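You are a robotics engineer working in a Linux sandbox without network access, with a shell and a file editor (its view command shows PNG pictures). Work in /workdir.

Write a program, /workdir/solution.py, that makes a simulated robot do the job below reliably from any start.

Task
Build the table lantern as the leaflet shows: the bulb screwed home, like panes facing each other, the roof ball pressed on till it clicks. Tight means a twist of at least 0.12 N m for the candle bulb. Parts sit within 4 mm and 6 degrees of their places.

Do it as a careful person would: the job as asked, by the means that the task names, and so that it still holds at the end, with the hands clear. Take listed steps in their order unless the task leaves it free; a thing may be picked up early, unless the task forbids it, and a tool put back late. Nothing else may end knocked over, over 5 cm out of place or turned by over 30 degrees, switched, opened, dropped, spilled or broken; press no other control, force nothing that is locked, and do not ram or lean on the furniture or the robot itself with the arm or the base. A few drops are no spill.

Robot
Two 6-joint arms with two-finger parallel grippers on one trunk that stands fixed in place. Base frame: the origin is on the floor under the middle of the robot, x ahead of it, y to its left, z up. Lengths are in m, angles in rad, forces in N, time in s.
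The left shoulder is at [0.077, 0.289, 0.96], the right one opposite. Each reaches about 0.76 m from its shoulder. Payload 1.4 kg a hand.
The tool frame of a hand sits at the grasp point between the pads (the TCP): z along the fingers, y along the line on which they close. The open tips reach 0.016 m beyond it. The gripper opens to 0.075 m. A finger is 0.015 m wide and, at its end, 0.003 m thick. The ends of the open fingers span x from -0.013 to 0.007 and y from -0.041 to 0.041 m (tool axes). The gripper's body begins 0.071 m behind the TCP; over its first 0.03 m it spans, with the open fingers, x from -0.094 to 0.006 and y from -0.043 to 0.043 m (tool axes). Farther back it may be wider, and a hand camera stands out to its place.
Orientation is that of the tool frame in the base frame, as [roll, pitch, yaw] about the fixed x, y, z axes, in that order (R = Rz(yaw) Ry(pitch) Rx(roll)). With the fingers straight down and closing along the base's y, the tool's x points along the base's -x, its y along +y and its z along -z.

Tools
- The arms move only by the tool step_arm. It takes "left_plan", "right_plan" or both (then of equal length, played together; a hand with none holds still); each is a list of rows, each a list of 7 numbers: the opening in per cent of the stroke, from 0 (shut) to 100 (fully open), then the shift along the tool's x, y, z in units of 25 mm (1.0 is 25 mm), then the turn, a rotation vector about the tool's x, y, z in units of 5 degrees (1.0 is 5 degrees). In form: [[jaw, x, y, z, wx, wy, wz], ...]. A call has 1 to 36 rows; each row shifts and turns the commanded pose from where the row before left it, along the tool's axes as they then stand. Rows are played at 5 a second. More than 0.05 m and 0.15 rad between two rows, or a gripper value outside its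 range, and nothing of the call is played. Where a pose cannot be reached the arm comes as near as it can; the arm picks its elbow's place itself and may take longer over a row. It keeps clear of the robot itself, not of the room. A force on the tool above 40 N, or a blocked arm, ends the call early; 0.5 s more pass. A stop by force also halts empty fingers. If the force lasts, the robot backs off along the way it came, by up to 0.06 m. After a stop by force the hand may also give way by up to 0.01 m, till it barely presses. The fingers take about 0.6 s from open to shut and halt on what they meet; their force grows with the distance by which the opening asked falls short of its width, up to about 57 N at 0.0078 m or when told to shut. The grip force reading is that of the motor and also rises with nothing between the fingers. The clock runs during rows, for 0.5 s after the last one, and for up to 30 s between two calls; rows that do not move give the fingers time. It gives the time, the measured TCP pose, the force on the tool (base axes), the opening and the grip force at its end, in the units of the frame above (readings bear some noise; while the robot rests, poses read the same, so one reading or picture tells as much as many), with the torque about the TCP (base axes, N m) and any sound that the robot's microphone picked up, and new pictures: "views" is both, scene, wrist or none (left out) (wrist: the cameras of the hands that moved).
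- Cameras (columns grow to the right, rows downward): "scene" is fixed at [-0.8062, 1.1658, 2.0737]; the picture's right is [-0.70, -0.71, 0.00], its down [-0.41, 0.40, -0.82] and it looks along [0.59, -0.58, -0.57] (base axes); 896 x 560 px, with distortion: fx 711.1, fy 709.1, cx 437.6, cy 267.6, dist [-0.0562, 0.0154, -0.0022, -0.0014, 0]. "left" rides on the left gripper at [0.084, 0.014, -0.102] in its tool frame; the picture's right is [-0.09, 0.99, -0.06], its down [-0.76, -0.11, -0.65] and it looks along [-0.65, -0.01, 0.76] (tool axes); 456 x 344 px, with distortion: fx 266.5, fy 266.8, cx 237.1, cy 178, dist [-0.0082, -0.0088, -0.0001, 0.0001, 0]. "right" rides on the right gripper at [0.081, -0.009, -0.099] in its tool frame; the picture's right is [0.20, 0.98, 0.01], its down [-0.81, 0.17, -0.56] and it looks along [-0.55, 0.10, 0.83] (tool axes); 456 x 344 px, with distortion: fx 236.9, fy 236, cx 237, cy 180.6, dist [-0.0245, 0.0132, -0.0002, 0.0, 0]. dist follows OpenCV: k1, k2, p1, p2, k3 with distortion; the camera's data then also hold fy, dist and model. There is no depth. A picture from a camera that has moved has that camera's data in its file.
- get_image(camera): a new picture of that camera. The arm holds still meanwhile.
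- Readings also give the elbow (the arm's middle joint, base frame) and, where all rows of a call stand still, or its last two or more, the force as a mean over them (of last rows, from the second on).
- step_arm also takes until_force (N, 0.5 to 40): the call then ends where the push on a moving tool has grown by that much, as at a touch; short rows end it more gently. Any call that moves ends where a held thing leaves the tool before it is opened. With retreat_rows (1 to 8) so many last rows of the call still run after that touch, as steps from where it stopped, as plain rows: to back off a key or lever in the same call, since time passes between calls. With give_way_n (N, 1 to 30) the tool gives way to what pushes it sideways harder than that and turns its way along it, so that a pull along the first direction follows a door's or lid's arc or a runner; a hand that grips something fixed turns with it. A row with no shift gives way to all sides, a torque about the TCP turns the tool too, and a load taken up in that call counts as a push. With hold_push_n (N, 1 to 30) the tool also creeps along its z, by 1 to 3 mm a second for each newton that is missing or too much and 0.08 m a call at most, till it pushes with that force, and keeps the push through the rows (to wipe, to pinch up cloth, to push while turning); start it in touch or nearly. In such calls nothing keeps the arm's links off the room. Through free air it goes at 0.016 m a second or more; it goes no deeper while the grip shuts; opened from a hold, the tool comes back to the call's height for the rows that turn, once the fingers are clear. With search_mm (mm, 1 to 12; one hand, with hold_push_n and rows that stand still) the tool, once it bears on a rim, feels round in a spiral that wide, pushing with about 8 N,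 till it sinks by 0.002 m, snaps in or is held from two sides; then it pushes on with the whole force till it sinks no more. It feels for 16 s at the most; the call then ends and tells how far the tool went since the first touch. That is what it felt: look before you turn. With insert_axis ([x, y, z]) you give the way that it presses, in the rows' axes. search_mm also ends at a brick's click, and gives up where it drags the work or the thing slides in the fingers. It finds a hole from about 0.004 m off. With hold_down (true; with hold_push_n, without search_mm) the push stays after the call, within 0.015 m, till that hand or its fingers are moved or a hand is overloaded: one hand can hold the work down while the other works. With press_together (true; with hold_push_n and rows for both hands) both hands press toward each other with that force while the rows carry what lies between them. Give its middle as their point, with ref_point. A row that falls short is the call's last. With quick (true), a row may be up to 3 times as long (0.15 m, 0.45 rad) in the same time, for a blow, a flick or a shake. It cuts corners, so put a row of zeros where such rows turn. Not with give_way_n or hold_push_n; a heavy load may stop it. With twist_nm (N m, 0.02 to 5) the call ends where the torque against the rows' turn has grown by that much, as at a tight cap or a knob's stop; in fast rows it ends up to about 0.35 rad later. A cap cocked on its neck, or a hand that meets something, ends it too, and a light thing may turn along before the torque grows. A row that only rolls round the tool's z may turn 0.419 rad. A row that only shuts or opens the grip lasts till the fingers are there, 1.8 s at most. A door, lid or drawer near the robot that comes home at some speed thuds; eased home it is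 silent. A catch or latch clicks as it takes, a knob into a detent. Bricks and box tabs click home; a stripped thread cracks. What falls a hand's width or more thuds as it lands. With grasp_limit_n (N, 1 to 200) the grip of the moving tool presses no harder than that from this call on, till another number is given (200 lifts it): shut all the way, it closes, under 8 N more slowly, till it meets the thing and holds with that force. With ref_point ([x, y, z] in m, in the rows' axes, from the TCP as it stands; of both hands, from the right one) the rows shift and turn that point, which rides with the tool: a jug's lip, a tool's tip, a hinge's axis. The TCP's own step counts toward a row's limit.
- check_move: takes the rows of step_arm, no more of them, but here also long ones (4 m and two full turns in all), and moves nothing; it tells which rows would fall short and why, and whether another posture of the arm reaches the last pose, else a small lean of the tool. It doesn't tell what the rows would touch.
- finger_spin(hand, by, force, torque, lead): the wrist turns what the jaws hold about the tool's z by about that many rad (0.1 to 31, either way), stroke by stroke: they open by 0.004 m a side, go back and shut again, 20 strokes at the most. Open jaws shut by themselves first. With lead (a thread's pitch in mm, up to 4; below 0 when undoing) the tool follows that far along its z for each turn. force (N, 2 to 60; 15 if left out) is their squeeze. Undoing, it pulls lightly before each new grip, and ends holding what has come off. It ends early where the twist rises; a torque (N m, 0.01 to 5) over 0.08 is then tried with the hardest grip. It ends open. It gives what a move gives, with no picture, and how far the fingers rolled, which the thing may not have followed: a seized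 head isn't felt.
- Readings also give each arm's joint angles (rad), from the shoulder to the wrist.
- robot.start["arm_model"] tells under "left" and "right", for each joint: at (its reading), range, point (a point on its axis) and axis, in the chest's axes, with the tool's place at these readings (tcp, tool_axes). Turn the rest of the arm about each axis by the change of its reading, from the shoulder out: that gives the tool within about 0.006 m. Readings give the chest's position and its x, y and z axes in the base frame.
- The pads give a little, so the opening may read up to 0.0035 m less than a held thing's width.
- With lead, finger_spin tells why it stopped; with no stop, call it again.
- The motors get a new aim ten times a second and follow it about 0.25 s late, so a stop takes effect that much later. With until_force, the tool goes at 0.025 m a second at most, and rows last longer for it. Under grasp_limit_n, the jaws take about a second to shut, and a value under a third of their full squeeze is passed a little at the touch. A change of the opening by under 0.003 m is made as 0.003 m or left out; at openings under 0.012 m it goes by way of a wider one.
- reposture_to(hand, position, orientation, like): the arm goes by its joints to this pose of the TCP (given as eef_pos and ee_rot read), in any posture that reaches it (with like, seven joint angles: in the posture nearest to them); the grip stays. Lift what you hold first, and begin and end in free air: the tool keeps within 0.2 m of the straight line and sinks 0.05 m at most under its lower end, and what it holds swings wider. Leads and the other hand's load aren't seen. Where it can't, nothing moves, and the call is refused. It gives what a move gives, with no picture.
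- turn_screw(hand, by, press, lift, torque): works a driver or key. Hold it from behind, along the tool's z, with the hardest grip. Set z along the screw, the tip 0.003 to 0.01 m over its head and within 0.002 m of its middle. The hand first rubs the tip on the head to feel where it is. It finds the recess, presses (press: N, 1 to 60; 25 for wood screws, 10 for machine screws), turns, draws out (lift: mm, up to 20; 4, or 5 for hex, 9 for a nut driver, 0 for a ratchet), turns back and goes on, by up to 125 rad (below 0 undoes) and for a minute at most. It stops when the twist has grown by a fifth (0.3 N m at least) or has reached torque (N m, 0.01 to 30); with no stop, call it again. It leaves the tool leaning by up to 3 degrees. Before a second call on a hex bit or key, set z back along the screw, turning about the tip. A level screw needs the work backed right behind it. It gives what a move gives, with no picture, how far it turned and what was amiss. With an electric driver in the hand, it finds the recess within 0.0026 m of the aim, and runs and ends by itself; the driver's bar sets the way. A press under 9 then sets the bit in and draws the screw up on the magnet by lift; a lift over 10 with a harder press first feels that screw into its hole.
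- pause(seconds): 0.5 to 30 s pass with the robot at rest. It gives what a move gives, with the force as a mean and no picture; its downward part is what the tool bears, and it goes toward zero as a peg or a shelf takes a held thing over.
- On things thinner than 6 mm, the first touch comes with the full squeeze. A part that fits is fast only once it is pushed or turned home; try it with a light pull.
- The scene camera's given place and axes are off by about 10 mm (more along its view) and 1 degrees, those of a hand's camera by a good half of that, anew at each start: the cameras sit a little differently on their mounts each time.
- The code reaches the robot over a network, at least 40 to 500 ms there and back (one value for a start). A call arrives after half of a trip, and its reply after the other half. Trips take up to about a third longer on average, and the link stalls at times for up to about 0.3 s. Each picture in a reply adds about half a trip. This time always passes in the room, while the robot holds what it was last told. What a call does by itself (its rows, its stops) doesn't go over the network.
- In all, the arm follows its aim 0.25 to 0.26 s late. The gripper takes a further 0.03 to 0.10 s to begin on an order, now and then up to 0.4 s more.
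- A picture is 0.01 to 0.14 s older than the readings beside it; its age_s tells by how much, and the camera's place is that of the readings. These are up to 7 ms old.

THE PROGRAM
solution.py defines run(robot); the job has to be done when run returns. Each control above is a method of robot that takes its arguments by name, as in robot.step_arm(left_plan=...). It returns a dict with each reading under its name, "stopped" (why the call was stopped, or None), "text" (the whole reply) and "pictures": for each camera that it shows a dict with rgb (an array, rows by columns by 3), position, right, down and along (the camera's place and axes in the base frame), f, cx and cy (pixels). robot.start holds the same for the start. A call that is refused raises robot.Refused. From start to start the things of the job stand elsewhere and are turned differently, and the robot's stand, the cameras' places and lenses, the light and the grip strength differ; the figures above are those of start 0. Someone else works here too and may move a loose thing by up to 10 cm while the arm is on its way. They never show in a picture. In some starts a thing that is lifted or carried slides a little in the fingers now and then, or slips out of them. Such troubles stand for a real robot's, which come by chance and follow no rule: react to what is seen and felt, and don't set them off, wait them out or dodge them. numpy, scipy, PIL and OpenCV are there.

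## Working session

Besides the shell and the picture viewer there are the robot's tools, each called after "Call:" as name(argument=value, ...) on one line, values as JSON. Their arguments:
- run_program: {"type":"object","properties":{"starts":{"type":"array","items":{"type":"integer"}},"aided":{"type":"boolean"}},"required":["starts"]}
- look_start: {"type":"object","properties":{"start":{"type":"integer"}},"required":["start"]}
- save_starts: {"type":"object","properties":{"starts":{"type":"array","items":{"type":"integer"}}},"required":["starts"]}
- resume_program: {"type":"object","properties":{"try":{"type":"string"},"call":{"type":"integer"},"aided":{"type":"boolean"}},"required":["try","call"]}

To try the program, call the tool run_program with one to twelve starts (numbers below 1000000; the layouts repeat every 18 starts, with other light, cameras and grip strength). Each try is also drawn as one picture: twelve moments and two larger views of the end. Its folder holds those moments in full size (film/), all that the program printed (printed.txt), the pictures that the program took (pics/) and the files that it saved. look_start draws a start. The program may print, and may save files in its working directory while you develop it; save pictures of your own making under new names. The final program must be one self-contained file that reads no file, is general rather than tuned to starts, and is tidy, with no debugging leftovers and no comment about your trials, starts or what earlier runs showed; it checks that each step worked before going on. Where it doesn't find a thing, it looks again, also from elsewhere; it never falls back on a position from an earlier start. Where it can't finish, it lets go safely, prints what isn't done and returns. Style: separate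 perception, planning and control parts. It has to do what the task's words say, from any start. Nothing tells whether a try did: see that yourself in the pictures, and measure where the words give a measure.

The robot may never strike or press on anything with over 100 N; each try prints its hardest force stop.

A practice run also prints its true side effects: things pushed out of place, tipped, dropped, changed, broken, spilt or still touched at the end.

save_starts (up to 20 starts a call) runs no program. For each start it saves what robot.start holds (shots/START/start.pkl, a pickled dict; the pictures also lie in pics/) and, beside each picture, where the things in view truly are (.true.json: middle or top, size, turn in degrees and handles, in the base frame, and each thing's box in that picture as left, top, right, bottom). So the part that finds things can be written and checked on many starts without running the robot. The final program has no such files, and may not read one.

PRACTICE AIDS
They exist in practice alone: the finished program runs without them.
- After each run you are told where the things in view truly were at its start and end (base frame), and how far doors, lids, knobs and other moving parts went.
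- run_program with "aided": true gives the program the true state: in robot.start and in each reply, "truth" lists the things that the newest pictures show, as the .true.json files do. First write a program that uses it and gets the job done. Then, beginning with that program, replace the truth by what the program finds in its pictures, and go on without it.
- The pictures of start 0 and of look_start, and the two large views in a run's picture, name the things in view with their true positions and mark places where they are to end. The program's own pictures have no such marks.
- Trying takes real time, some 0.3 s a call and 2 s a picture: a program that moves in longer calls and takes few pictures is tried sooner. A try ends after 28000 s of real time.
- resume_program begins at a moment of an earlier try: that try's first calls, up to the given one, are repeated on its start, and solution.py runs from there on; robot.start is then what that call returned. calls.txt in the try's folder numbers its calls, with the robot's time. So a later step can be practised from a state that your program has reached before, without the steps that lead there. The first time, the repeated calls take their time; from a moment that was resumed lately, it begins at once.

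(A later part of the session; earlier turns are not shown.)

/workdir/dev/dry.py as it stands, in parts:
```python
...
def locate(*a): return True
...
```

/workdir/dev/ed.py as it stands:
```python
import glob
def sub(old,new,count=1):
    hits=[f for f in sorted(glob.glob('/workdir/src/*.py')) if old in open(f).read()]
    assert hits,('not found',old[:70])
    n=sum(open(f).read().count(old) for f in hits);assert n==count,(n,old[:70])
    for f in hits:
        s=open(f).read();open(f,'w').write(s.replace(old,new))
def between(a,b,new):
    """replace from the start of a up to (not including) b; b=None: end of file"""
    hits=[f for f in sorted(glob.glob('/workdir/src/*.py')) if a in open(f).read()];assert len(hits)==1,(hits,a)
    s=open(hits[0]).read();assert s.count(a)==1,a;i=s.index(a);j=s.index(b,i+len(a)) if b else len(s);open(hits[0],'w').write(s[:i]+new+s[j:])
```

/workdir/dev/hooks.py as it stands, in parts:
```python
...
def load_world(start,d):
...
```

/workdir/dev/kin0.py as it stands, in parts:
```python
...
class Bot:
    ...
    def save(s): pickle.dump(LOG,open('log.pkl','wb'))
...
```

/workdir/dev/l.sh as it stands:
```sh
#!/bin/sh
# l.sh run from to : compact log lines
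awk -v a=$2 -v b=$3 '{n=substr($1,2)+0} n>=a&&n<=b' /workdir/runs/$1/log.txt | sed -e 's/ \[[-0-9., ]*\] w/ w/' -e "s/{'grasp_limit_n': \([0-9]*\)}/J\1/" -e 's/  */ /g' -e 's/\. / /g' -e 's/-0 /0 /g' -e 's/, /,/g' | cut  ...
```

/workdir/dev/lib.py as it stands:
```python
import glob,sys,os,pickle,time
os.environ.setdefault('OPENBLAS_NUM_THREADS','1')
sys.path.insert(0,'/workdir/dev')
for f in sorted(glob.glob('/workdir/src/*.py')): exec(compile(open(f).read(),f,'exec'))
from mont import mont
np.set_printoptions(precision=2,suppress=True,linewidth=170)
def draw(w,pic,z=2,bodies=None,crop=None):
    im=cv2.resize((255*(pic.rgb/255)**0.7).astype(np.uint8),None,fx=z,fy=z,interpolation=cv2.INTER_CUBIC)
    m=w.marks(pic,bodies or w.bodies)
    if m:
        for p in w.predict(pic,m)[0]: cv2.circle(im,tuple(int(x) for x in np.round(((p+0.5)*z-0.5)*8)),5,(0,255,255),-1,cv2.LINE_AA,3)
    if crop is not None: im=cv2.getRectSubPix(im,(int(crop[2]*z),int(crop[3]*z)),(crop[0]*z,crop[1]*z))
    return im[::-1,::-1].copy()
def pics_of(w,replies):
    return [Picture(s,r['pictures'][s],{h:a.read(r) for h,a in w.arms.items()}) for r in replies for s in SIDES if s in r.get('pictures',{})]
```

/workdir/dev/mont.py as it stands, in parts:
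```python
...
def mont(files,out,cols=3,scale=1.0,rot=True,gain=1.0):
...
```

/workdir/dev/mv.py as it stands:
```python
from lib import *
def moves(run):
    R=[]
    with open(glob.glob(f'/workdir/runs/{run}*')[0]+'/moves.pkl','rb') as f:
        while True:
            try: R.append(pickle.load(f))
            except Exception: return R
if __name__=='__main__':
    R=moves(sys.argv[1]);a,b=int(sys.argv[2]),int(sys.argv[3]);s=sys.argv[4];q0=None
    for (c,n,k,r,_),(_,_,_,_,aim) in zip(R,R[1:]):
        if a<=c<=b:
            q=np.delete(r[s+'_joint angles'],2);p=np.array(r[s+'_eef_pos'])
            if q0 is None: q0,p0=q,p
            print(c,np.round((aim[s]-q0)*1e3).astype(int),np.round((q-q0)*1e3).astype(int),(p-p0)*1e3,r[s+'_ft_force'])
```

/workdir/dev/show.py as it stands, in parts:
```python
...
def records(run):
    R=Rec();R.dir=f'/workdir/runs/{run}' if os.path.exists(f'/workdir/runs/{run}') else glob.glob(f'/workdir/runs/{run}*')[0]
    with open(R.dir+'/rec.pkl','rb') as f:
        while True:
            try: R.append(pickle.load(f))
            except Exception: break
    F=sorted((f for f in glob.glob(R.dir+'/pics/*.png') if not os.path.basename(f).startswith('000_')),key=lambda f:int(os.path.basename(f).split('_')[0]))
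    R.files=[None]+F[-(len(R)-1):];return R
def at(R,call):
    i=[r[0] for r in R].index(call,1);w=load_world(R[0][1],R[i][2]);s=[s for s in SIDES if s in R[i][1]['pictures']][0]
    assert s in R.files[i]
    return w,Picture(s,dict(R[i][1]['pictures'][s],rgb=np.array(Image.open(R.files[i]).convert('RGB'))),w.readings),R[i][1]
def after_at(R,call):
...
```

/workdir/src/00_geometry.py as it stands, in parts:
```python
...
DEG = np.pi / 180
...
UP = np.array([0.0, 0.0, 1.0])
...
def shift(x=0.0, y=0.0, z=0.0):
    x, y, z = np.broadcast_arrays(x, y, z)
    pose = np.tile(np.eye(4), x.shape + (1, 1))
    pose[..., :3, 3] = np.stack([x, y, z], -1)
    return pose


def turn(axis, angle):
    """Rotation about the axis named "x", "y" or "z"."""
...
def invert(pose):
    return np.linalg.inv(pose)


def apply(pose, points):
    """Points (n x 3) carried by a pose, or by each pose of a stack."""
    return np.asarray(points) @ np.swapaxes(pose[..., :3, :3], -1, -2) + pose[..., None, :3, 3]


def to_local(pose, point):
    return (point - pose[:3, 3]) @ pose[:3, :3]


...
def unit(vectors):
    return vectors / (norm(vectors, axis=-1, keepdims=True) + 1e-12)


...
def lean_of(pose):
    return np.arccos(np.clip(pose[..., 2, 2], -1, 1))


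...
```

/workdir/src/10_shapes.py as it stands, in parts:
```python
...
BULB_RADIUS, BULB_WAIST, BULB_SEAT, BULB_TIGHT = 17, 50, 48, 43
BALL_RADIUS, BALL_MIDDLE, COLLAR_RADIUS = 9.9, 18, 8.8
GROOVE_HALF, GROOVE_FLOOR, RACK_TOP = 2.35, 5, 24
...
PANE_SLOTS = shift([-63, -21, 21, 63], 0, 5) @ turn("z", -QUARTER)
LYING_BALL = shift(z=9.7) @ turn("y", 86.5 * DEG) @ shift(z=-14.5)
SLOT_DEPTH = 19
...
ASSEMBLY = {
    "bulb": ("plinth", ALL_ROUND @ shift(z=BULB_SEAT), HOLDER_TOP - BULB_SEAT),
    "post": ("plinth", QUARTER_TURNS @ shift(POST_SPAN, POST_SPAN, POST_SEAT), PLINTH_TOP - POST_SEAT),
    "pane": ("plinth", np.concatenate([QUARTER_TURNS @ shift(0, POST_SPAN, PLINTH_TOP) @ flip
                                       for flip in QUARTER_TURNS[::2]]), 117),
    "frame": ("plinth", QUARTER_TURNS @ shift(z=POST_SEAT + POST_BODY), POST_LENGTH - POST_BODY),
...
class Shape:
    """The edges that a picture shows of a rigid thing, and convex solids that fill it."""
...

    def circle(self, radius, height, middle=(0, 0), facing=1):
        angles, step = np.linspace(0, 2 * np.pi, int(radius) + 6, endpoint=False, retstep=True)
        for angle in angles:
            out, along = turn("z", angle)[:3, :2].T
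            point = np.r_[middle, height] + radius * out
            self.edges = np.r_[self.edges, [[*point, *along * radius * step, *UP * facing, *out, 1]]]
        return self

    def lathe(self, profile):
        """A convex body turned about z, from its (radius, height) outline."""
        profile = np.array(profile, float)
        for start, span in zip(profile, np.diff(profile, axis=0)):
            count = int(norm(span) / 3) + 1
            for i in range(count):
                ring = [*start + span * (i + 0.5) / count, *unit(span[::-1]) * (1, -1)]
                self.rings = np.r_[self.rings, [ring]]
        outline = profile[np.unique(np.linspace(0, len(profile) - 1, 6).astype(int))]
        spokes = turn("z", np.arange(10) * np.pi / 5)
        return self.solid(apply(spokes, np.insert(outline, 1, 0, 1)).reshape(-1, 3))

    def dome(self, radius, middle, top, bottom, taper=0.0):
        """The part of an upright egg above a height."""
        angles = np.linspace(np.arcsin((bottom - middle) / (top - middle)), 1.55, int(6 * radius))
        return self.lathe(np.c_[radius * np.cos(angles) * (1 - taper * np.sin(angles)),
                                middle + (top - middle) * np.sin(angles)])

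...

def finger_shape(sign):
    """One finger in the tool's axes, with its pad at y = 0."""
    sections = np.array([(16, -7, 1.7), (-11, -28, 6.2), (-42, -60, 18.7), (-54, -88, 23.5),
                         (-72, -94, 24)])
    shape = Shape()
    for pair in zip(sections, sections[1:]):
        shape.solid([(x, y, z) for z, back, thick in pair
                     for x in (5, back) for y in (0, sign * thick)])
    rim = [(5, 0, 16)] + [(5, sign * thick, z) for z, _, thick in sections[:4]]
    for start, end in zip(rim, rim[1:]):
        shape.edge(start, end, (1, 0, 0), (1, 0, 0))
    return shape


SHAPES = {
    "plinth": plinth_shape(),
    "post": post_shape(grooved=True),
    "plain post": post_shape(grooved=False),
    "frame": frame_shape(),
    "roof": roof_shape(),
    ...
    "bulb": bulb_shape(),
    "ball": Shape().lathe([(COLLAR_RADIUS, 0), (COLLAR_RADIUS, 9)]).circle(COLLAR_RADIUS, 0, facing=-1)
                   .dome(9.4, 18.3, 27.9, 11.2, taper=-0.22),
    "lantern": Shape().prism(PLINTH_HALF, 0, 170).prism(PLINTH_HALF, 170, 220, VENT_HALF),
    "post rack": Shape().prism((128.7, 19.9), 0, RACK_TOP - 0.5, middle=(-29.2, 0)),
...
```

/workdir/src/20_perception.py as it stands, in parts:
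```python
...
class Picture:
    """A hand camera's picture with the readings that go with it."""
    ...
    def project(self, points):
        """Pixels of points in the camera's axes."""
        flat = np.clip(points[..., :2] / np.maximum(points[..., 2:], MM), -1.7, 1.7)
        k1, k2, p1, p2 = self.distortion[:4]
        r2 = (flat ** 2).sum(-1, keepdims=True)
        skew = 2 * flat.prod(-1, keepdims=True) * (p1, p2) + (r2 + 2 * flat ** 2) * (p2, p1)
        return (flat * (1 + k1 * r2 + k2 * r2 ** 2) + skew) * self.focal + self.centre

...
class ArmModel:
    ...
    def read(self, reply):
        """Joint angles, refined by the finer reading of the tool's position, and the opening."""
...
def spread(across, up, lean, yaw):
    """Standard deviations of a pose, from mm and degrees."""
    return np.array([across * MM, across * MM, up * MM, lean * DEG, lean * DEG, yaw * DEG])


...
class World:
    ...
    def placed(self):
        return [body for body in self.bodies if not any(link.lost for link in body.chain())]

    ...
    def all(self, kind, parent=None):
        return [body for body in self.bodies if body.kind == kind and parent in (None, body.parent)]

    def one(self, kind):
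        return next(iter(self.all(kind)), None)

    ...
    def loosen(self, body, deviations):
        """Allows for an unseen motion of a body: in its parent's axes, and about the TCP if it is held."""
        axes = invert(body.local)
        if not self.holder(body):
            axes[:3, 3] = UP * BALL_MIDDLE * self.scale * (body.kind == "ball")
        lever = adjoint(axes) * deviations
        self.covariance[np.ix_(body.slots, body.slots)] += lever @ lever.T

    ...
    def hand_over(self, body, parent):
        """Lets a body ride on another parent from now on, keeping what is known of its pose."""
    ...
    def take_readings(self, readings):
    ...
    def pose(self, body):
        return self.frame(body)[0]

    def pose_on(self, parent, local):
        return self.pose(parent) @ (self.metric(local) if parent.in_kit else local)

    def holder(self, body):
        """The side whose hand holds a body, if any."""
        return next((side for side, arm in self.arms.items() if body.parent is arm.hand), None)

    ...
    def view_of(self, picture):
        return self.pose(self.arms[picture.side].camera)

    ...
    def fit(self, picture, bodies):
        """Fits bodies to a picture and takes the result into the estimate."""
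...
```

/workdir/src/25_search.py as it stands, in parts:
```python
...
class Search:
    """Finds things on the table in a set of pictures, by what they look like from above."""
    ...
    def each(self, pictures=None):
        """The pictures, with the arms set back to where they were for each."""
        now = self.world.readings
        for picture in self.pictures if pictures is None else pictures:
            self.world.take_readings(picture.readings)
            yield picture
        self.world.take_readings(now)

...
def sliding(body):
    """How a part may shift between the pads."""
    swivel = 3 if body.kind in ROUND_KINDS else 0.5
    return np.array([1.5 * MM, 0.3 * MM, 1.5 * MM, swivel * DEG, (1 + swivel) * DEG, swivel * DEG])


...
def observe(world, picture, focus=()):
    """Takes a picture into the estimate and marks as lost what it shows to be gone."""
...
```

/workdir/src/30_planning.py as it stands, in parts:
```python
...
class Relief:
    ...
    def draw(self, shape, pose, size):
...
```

View /workdir/dev/a.png

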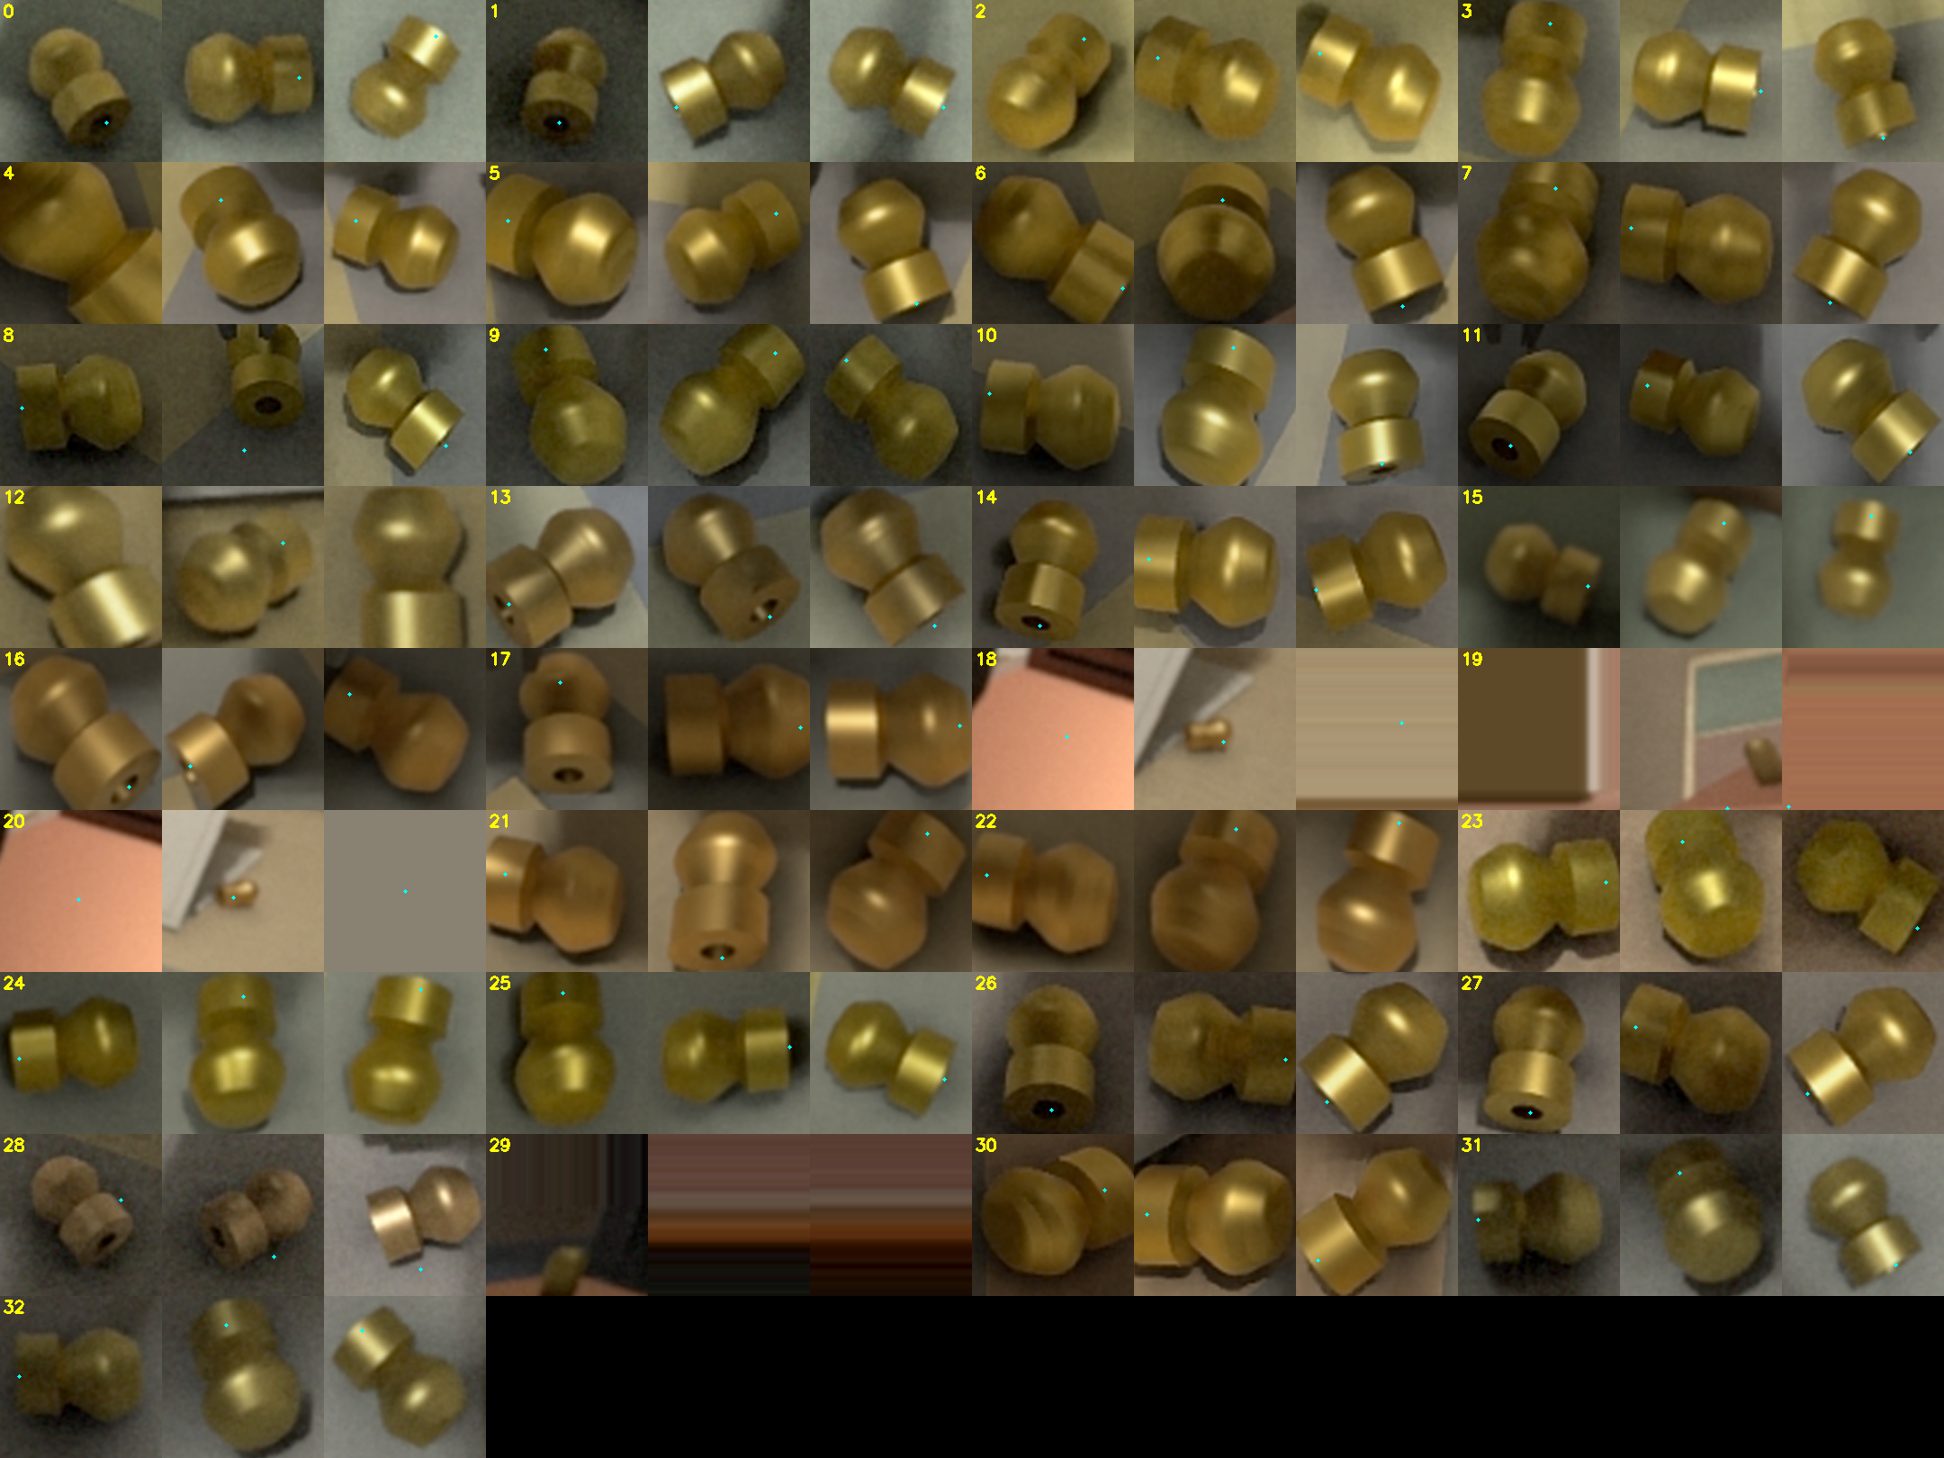

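```bash
cd /workdir/dev && sed -n '/    def take_readings/,/^$/p' ../src/20_perception.py; cat > t18.py <<'E'
from show import *
D=pickle.load(open('balls.pkl','rb'));ims=[];acc=[]
SHAPES['ball']=Shape().lathe([(8.8,0),(8.8,9)]).circle(8.8,0,facing=-1).circle(8.8,9).lathe([(6,9.5),(10,17.5),(10,19.5),(8,24),(5,27.3),(0.5,28)])
for i,(n,s,st,wd,P,T) in enumerate(D):
    if i in (17,18,19,20,28,29): continue
    w=load_world(st,wd);P=[Picture(*p) for p in P];b=w.one('ball')
    ok=locate(Search(w,P),b)
    for p in Search(w,P).each():
        eye=to_local(w.pose(b),w.view_of(p)[:3,3])-(0,0,0.014)
        if abs(unit(eye)[2])>0.17: continue
        w.loosen(b,spread(2,0,1,2));m=w.fit(p,[b])[b]
        lat=unit(np.cross(eye,UP));z,r=np.meshgrid(np.arange(-3,31,1/20),np.arange(-13,13,1/20))
        pts=(z[...,None]*UP+r[...,None]*lat)*w.scale
        im=cv2.remap(p.rgb,p.project(apply(invert(w.view_of(p))@w.pose(b),pts)).astype(np.float32),None,cv2.INTER_CUBIC)
        L=cv2.GaussianBlur(((im+np.float32(6))/100)**2.2,(0,0),4);g=np.sqrt((cv2.Sobel(L,-1,1,0)**2+cv2.Sobel(L,-1,0,1)**2).sum(2))/cv2.GaussianBlur(L.sum(2),(0,0),25)
        if m.share>0.5 and norm(eye)<0.17: acc.append(np.minimum(g,np.quantile(g,0.95)))
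        print(i,round(m.share,2),round(norm(eye),3),end='; ')
g=np.mean(acc,0);g=(g+g[::-1])/2;im=cv2.cvtColor((255*g/g.max()).astype(np.uint8),cv2.COLOR_GRAY2RGB)
print();print([(z,round(abs(g[:260-(100 if z<26 else 40),int((z+3)*20)].argmax()/20-13),2)) for z in range(1,28)])
print([(r,round(g[260-r*20,520:].argmax()/20+23,2),round(g[260-r*20,:100].argmax()/20-3,2),round(g[260-r*20,200:280].argmax()/20+7,2)) for r in range(0,8)])
from PIL import Image;Image.fromarray(im).save('a.png')
E
python t18.py | sed 's/np.float64//g'
```

```text
    def take_readings(self, readings):
        for side, (joints, width) in readings.items():
            arm = self.arms[side]
            moved = np.minimum(abs(joints - arm.joints) / 0.004, 1) ** 2
            kept = np.ones(len(self.covariance))
            kept[arm.slots[12:]] = np.sqrt(1 - moved)
            self.covariance *= np.outer(kept, kept)
            self.covariance[arm.slots[12:], arm.slots[12:]] += moved * arm.SPREAD[2] ** 2
            arm.errors[2] *= abs(joints - arm.joints).max() < 0.3
            if abs(joints - arm.joints).max() > 0.1:
                self.put(arm.hand, None, np.eye(4), spread(0.3, 0.3, 0.03, 0.03))
            for finger, sign in zip(arm.fingers, (1, -1)):
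                self.put(finger, arm.hand, shift(y=sign * width / 2), spread(0.3, 0.3, 0.1, 0.1))
            arm.joints, arm.width, arm.levers = joints, width, arm.levers_at(joints)
        self.readings = readings

0 0.97 0.167; 1 0.75 0.151; 2 0.77 0.152; 3 0.75 0.155; 4 0.63 0.141; 5 0.65 0.164; 6 0.75 0.152; 6 0.77 0.159; 7 0.76 0.152; 7 0.84 0.153; 8 0.93 0.153; 8 0.91 0.157; 9 0.7 0.153; 10 0.8 0.155; 11 0.73 0.147; 12 0.74 0.148; 13 0.79 0.155; 14 0.74 0.155; 16 0.74 0.152; 22 0.81 0.152; 22 0.71 0.154; 23 0.79 0.155; 24 0.82 0.149; 24 0.68 0.149; 25 0.87 0.154; 25 0.7 0.155; 26 0.73 0.149; 26 0.66 0.151; 27 0.79 0.15; 27 0.67 0.156; 30 0.63 0.171; 31 0.75 0.155; 32 0.88 0.154; 32 0.79 0.152; 
[(1, (9.0)), (2, (9.0)), (3, (8.95)), (4, (9.0)), (5, (9.0)), (6, (9.0)), (7, (9.0)), (8, (8.95)), (9, (8.85)), (10, (7.75)), (11, (6.4)), (12, (6.7)), (13, (7.3)), (14, (7.9)), (15, (8.5)), (16, (9.2)), (17, (9.7)), (18, (10.05)), (19, (10.25)), (20, (10.2)), (21, (9.95)), (22, (9.6)), (23, (9.05)), (24, (8.5)), (25, (8.05)), (26, (7.5)), (27, (6.7))]
[(0, (28.05), (0.15), (10.5)), (1, (28.1), (0.35), (9.3)), (2, (28.05), (0.45), (9.15)), (3, (27.9), (0.5), (10.1)), (4, (27.75), (0.55), (10.1)), (5, (27.55), (-0.35), (10.05)), (6, (27.25), (-0.85), (10.95)), (7, (26.7), (-0.75), (10.5))]
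```

View /workdir/dev/a.png

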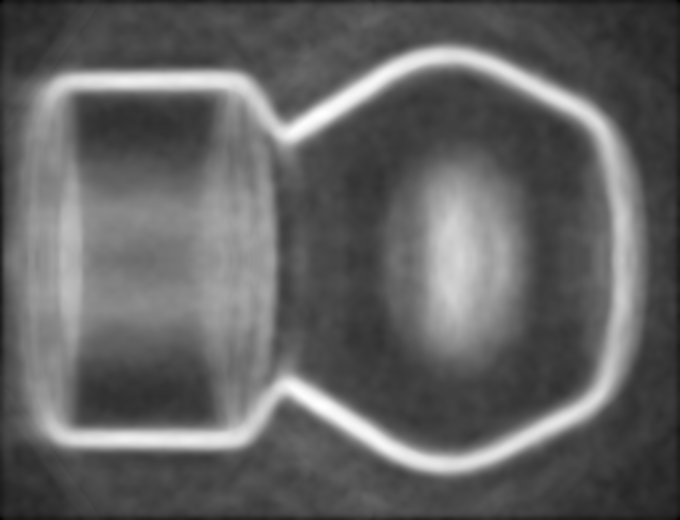

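```bash
cd /workdir/dev && cp -r ../src ../src_029 && python - <<'E'
from ed import *
sub('''    "ball": Shape().lathe([(COLLAR_RADIUS, 0), (COLLAR_RADIUS, 9)]).circle(COLLAR_RADIUS, 0, facing=-1)
                   .dome(9.4, 18.3, 27.9, 11.2, taper=-0.22),
''','''    "ball": ball_shape(),
''')
sub('''def finger_shape(sign):''','''def ball_shape():
    shape = Shape().lathe([(8.95, 0), (8.95, 9.1), (6.2, 11.2)]).circle(8.95, 9.1)
    shape.circle(8.95, 0, facing=-1).circle(3, 0, facing=-1, hole=True)
    return shape.lathe([(6.2, 11.2), (9.65, 16.9), (10.25, 19.3), (9.65, 21.8), (7.1, 26.7), (0.5, 28.2)])


def finger_shape(sign):''')
sub('''    def circle(self, radius, height, middle=(0, 0), facing=1):
        angles, step = np.linspace(0, 2 * np.pi, int(radius) + 6, endpoint=False, retstep=True)
        for angle in angles:
            out, along = turn("z", angle)[:3, :2].T
            point = np.r_[middle, height] + radius * out
            self.edges = np.r_[self.edges, [[*point, *along * radius * step, *UP * facing, *out, 1]]]
''','''    def circle(self, radius, height, middle=(0, 0), facing=1, hole=False):
        angles, step = np.linspace(0, 2 * np.pi, int(radius) + 6, endpoint=False, retstep=True)
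        for angle in angles:
            out, along = turn("z", angle)[:3, :2].T
            point, wall = np.r_[middle, height] + radius * out, UP * facing if hole else out
            self.edges = np.r_[self.edges, [[*point, *along * radius * step, *UP * facing, *wall, 1]]]
''')
sub('''        for start, span in zip(profile, np.diff(profile, axis=0)):
            count = int(norm(span) / 3) + 1
            for i in range(count):
                ring = [*start + span * (i + 0.5) / count, *unit(span[::-1]) * (1, -1)]
                self.rings = np.r_[self.rings, [ring]]
''','''        spans = np.diff(profile, axis=0)
        slopes = np.arctan2(-spans[:, 0], spans[:, 1])
        for start, span, slope, below in zip(profile, spans, slopes, np.r_[slopes[0], slopes]):
            count = int(norm(span) / 3) + 1
            rings = ([(start, angle) for angle in np.arange(below + 0.15, slope, 0.15)]
                     + [(start + span * (i + 0.5) / count, slope) for i in range(count)])
            self.rings = np.r_[self.rings, [[*spot, np.cos(angle), np.sin(angle)] for spot, angle in rings]]
''')
sub("BALL_RADIUS, BALL_MIDDLE, COLLAR_RADIUS = 9.9, 18, 8.8","BALL_RADIUS, BALL_MIDDLE = 10.1, 19")
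sub('''turn("y", 86.5 * DEG) @ shift(z=-14.5)''','''turn("y", 85.5 * DEG) @ shift(z=-14.5)''')
sub("LYING_BALL = shift(z=9.7)","LYING_BALL = shift(z=10)")
E
grep -n COLLAR ../src/*; cat > t17.py <<'E'
"""ball locating on recorded close-ups"""
from show import *
D=pickle.load(open('balls.pkl','rb'));ims=[];E=[];N=[]
_fit=Search.fit
def fit(s,b,*a,**k):
    m=_fit(s,b,*a,**k);ax=s.world.pose(b[0])[:3,2];N.append((m.share,m.amount,ax));return m
Search.fit=fit
for i,(n,s,st,wd,P,T) in enumerate(D):
    w=load_world(st,wd);P=[Picture(*p) for p in P];b=w.one('ball');t=time.time();N.clear()
    if b.parent is not w.table: w.hand_over(b,w.table)
    ok=locate(Search(w,P),b);ax=w.pose(b)[:3,2]
    if not N: continue
    c=apply(w.pose(b),[UP*14*w.scale])[0]
    same=[x[0] for x in N if x[2]@ax>0.97];oth=[x[0] for x in N if x[2]@ax<0.9]
    print(i,int(ok),'%.0f'%(np.arctan2(ax[1],ax[0])/DEG),'%.2f/%.2f n%d'%(max(same+[0]),max(oth),len(same)),end=' | ',flush=True)
E
python t17.py
```

```text
0 1 67 0.95/0.45 n2 | 1 1 -1 0.88/0.42 n3 | 2 1 134 0.92/0.39 n2 | 3 1 91 0.88/0.42 n1 | 4 1 143 0.89/0.46 n3 | 5 1 144 0.93/0.46 n2 | 6 1 144 0.89/0.39 n2 | 7 1 -89 0.88/0.40 n2 | 8 1 -57 0.62/0.46 n2 | 9 1 -91 0.93/0.43 n1 | 10 1 -69 0.92/0.40 n2 | 11 1 -8 0.93/0.43 n2 | 12 1 138 0.82/0.44 n2 | 13 1 -76 0.91/0.44 n2 | 14 1 -142 0.97/0.37 n3 | 15 1 87 0.68/0.41 n2 | 16 1 -32 0.91/0.31 n2 | 17 1 3 0.88/0.38 n1 | 18 1 -54 0.54/0.54 n1 | 20 1 -2 0.54/0.55 n1 | 21 1 -91 0.89/0.33 n2 | 22 1 -91 0.89/0.48 n1 | 23 1 157 0.86/0.42 n2 | 24 1 163 0.86/0.35 n2 | 25 1 61 0.91/0.44 n2 | 26 1 67 0.90/0.38 n2 | 27 1 -90 0.95/0.45 n2 | 28 1 61 0.87/0.47 n1 | 30 1 -141 0.89/0.37 n2 | 31 1 -15 0.78/0.41 n2 | 32 1 -62 0.83/0.43 n1 | 
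```

```bash
cd /workdir/dev && cat > replay.py <<'E'
"""python replay.py run kind width cols first last [shown calls...]: observe again with the present code"""
from show import *
R=records(sys.argv[1]);ims=[];W=float(sys.argv[3]);a,z=int(sys.argv[5]),int(sys.argv[6]);shown=list(map(int,sys.argv[7:]))
calls=[r[0] for r in R[1:] if a<=r[0]<=z];w=at(R,calls[0])[0]
b=next((b for b in w.all(sys.argv[2]) if w.holder(b)),w.one(sys.argv[2]));w.loosen(b,sliding(b))
for c in calls:
    w0,p,r=after_at(R,c);w.take_readings(p.readings);w.loosen(b,sliding(b)/5);m=observe(w,p,[b])
    par,poses,depth=ASSEMBLY[b.kind];rel=lambda w,b:invert(w.pose_on(w.one(par),poses[0]))@w.pose(b)
    e,e0=rel(w,b),rel(w0,w0.bodies[w.bodies.index(b)])
    print(c,p.side[0],'%.2f/%d'%m[b],'new',np.round(e[:3,3]*1e3,1),'lean %.0f'%(lean_of(e)/DEG),'old',np.round(e0[:3,3]*1e3,1),'%.0f'%(lean_of(e0)/DEG))
    if c in shown:
        px=p.project(apply(invert(w.view_of(p))@w.pose(b),[np.concatenate(b.shape.corners).mean(0)*w.scale*0.3]))[0]
        im=draw(w,p,400/W,bodies=w.placed(),crop=[*px,W,W]);cv2.putText(im,'%d %s'%(c,p.side),(5,20),0,0.6,(255,255,0),2);ims.append(im)
if ims: mont(ims,'/workdir/dev/a.png',int(sys.argv[4]),1,rot=False)
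E
W=130 ./l.sh 029_start27 791 822 | grep -v "POKE\|look\|choose"; python replay.py 029_start27 ball 90 4 808 840 814 815 826 827
```

```text
[791] REACH ball right cost 1.9 [-13 0 21 0 105 0.] tilt 11 w 21.0
[792]  r 30 t2210 [ 491.4 -204.2 801.3] [-2.8,0.0,-1.1] w39.0 0.0
[793]  r 29 t2216 [ 550.6 -227.1 792.1] [0.2,0.8,1.0] w39.0 0.1
[795]  r 5 t2218 [ 543.3 -222.9 754.7] [-1.4,-0.7,1.7] w39.0 0.1
[797]  r 5 t2220 [ 547.2 -220.2 755.3] [-1.7,-0.6,0.6] w39.0 0.1
[798]  r 5 t2222 [ 546 -220.3 754.7] [3.8,0.3,-1.1] w39.0 0.1
[799]  r 5 t2224 [ 545.4 -220.9 755.3] [-3.0,0.2,0.2] w39.0 0.2
[800]  r 5 t2226 [ 547.5 -219.7 755.8] [-2.2,-1.1,0.2] w39.0 0.1
[800] grasp err [-0.1 -0.2 4.5 0.1 -0.1 -0.2] TRUTH [0.545,-0.214,0.745] est-true [ 1 -6 -8.] yaw 15.0 tilt 85
[801]  r 3 J200 t2227 [ 547.6 -219.5 755.7] [0.7,-1.8,-1.3] w19.8 57.7
[802]  r 5 t2229 [ 547.3 -219.8 755.3] [4.1,-1.9,2.1] w19.8 58.0
[803]  r 6 t2231 [ 542.2 -220 756.3] [1.2,-0.4,-0.1] w19.8 57.7
[804]  r 6 t2233 [ 543.3 -219.7 759.4] [2.1,0.0,-3.0] w19.8 57.7
[805]  r 6 t2235 [ 546.5 -219.7 764.6] [4.2,-1.3,-2.1] w19.8 58.1
[806] in hand [ 1.5 0 -4.6 -0.7 -0.4 0.2]
[806] PLACE ball on roof [403.3 88.8 950.6 0.2 0.9 22.2]
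[807]  r 25 t2242 [ 546.5 -184.3 1030.8] [11.9,0.4,4.2] w19.8 58.0
[808]  r 25 t2247 [ 492.5 17.1 1020.3] [4.9,3.7,2.3] w19.8 57.5
[809]  r 24 t2253 [ 394 91.6 1015.7] [1.0,0.4,1.6] w19.8 58.0
[810] in hand [ 2.1 0 -4.8 -0.8 -1 0.3]
[811]  l 23 t2259 [ 408.7 177.4 1059.5] [-3.2,2.8,-2.4] w4.4 0.0
[813]  r 12 t2262 [393.1 87.6 991 ] [0.5,-0.8,1.8] w19.8 57.1
[816]  r 15 t2267 [396.8 94.3 985.1] [0.2,-1.0,2.0] w19.8 58.2
[817]  r 12 t2270 [396.6 93.2 993.1] [-0.1,-1.3,2.6] w19.8 57.6
[820]  r 15 t2274 [396.9 94 985.2] [1.0,0.5,2.1] w19.8 58.4
[821]  r 12 t2278 [397.2 90.9 993.1] [1.0,-0.3,1.8] w19.8 58.2
810 r 0.90/55 new [-2.3  1.3 39.3] lean 4 old [-2.   0.6 39.1] 4
812 l 1.00/12 new [-2.2  1.1 39.3] lean 4 old [-2.1  1.  39.2] 4
814 r 0.90/54 new [ 3.2 -0.7 14.7] lean 1 old [ 4.2 -3.3 14.1] 1
815 l 0.74/11 new [ 3.2 -0.8 14.7] lean 0 old [ 4.2 -3.3 14.1] 1
818 r 0.90/54 new [-2.4  3.1 16.5] lean 1 old [-1.5  0.4 16. ] 0
819 l 0.75/11 new [-2.4  3.1 16.5] lean 1 old [-1.5  0.5 16. ] 0
822 r 0.89/54 new [ 0.   3.6 16.4] lean 0 old [ 0.9  0.7 15.9] 0
823 l 0.94/11 new [ 0.   3.5 16.5] lean 0 old [ 0.9  0.7 15.8] 0
826 r 0.93/54 new [-2.7  3.5 17.8] lean 1 old [-1.7  0.5 17.2] 0
827 l 0.94/11 new [-2.6  3.5 17.8] lean 1 old [-1.7  0.6 17.2] 0
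830 r 0.89/54 new [-1.3  1.4 16.6] lean 1 old [-0.2 -1.7 16. ] 0
831 l 0.83/11 new [-1.3  1.4 16.6] lean 1 old [-0.2 -1.6 15.9] 0
834 r 0.91/54 new [-0.5  5.7 17. ] lean 1 old [ 0.5  2.5 16.3] 0
835 l 0.76/10 new [-0.4  5.6 17. ] lean 1 old [ 0.5  2.6 16.3] 0
838 r 0.87/54 new [-2.8  2.2 16.5] lean 1 old [-1.8 -0.8 15.8] 0
839 l 0.79/11 new [-2.8  2.2 16.5] lean 1 old [-1.8 -0.8 15.8] 0
```

View /workdir/dev/a.png

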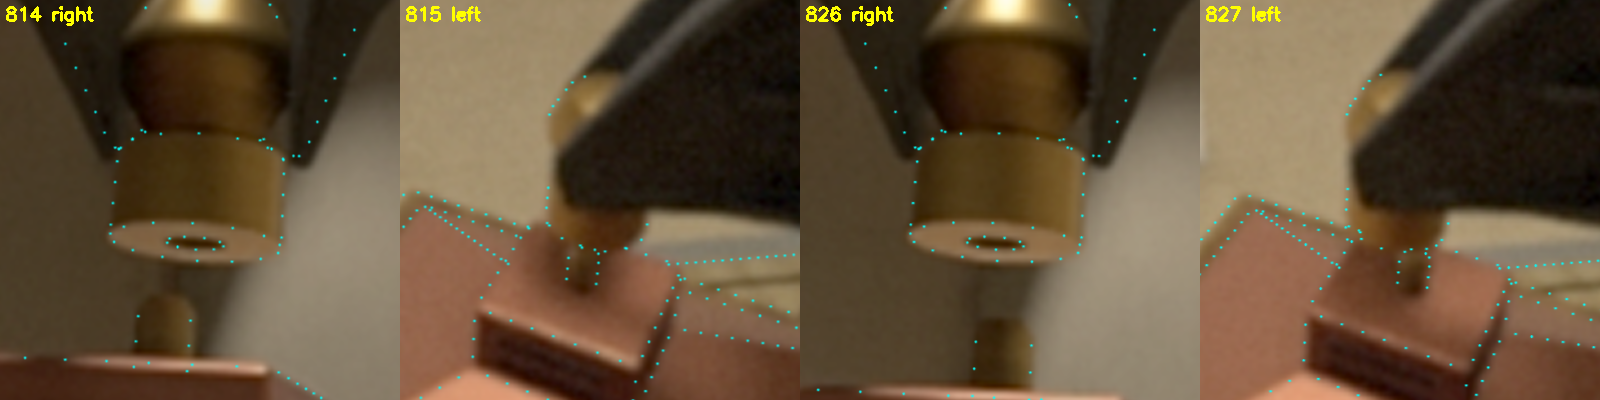

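```bash
cd /workdir/dev && python show.py 029_start27 2 0.9 826 827
```

```text
(no output)
```

View /workdir/dev/a.png

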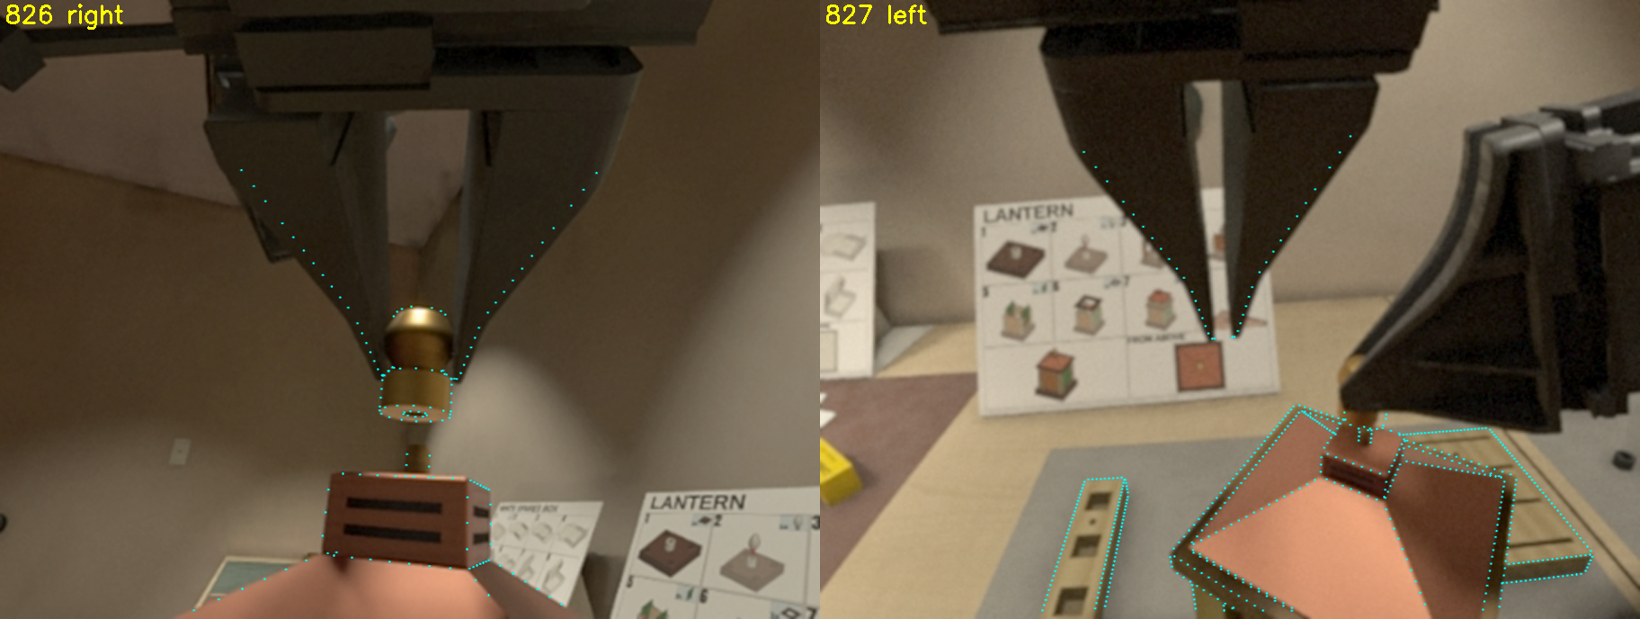

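```bash
cd /workdir/dev && cat > pokes.py <<'E'
"""python pokes.py pattern kind: where each poke ended, relative to the seat's mouth"""
from show import *
from mv import moves
import re
kind=sys.argv[2]
for d in sorted(glob.glob('/workdir/runs/'+sys.argv[1])):
    if not os.path.exists(d+'/log.txt'): continue
    n=os.path.basename(d);R=records(n);M={m[0]:m for m in moves(n)};cur=None;out=[];A={}
    with open(d+'/aft.pkl','rb') as f:
        while True:
            try: c,x=pickle.load(f);A[c]=x
            except Exception: break
    for l in open(d+'/log.txt'):
        t=l.split()
        if len(t)<2: continue
        if t[1]=='PLACE': cur=t[2] if t[4]==ASSEMBLY.get(t[2],[0])[0] else None;out+=['\n  ']*(cur==kind=='ball')
        if t[1]=='threaded' and cur==kind: out[-1]+='*'
        if t[1]=='POKE' and cur==kind:
            c=int(t[0][1:-1]);x=A[max(k for k in A if k<=c)];x['cov']=np.eye(len(R[-1][2]['cov']));w=load_world(R[0][1],x)
            w.take_readings({s:a.read(M[c+1][3]) for s,a in w.arms.items()});b=next(b for b in w.all(kind) if w.holder(b))
            par,poses,depth=ASSEMBLY[kind];S=w.pose_on(w.one(par),poses);S=S[norm((S-w.pose(b))[:,:3,3],axis=1).argmin()];e=invert(S)@w.pose(b)
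            out.append('(%.1f %.1f %.0f)'%(*e[:2,3]*1e3,e[2,3]*1e3-depth*w.scale*1e3))
    if out: print(n[4:],*out)
E
python pokes.py '029_start[12]*' ball; python pokes.py '029_start3[134]' ball;  python pokes.py '028_*' ball
```

```text
start19 
   (0.6 -1.0 -6)*
start21 
   (-0.3 0.3 -7)*
start25 
   (0.6 0.4 -3)*
start27 
   (0.1 1.2 1) (0.4 1.0 -0) (1.0 2.3 -0) (-1.0 1.8 -4)* 
   (-1.7 1.7 -1) (-1.7 1.3 -1) (-0.3 1.5 -1) (-2.4 3.3 -1) (-0.6 -0.1 -1) (-0.2 2.5 -2) (-4.0 1.9 -1) 
   (-1.7 0.9 -2) (-2.4 1.2 -1) (-0.5 1.5 -2) (-2.4 2.2 -1) (-1.8 -0.9 -2) (-0.5 2.3 -2) (-4.4 1.5 -1) 
   (-2.7 -0.6 -2) (-1.5 -0.1 -1) (-1.6 0.8 -2) (-2.9 2.3 -1) (-0.2 -1.1 -2) (0.1 1.9 -1) (-3.3 1.0 -1)
start28 
   (-0.5 0.1 -5)*
start29 
   (-2.8 -0.8 -1) (-0.2 -0.1 -7)*
start31 
   (1.8 -1.5 -1) (1.5 -0.9 -2) (1.0 -1.0 -1) (0.4 -0.7 -3) (-0.6 1.6 -4)*
start33 
   (1.6 5.6 2) (-0.6 0.3 -4)* 
   (2.8 1.5 -1) (1.6 1.8 -1) (2.5 1.0 -1) (2.8 2.4 -1) (-1.4 -0.1 -6)*
start34 
   (1.6 -0.4 -1) (1.7 -0.1 -1) (-0.8 -0.6 -5)*
start0 
   (0.4 -0.8 -6)*
start2 
   (1.0 -0.7 -5)*
start4 
   (2.5 -1.2 -1) (2.5 -1.0 -1) (2.7 -1.1 -1) (3.1 -2.5 -1) (2.8 0.6 -1) (1.5 -3.2 -1) (3.2 -0.4 -1) (0.4 -0.6 -1) (3.1 -2.9 -1) 
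   (-0.2 1.1 -6)*
start5 
   (0.2 0.0 -5)*
start6 
   (0.7 0.6 -5)*
start8 
   (2.2 -1.0 0) (1.9 -1.3 1) (1.0 -0.3 -6)*
```

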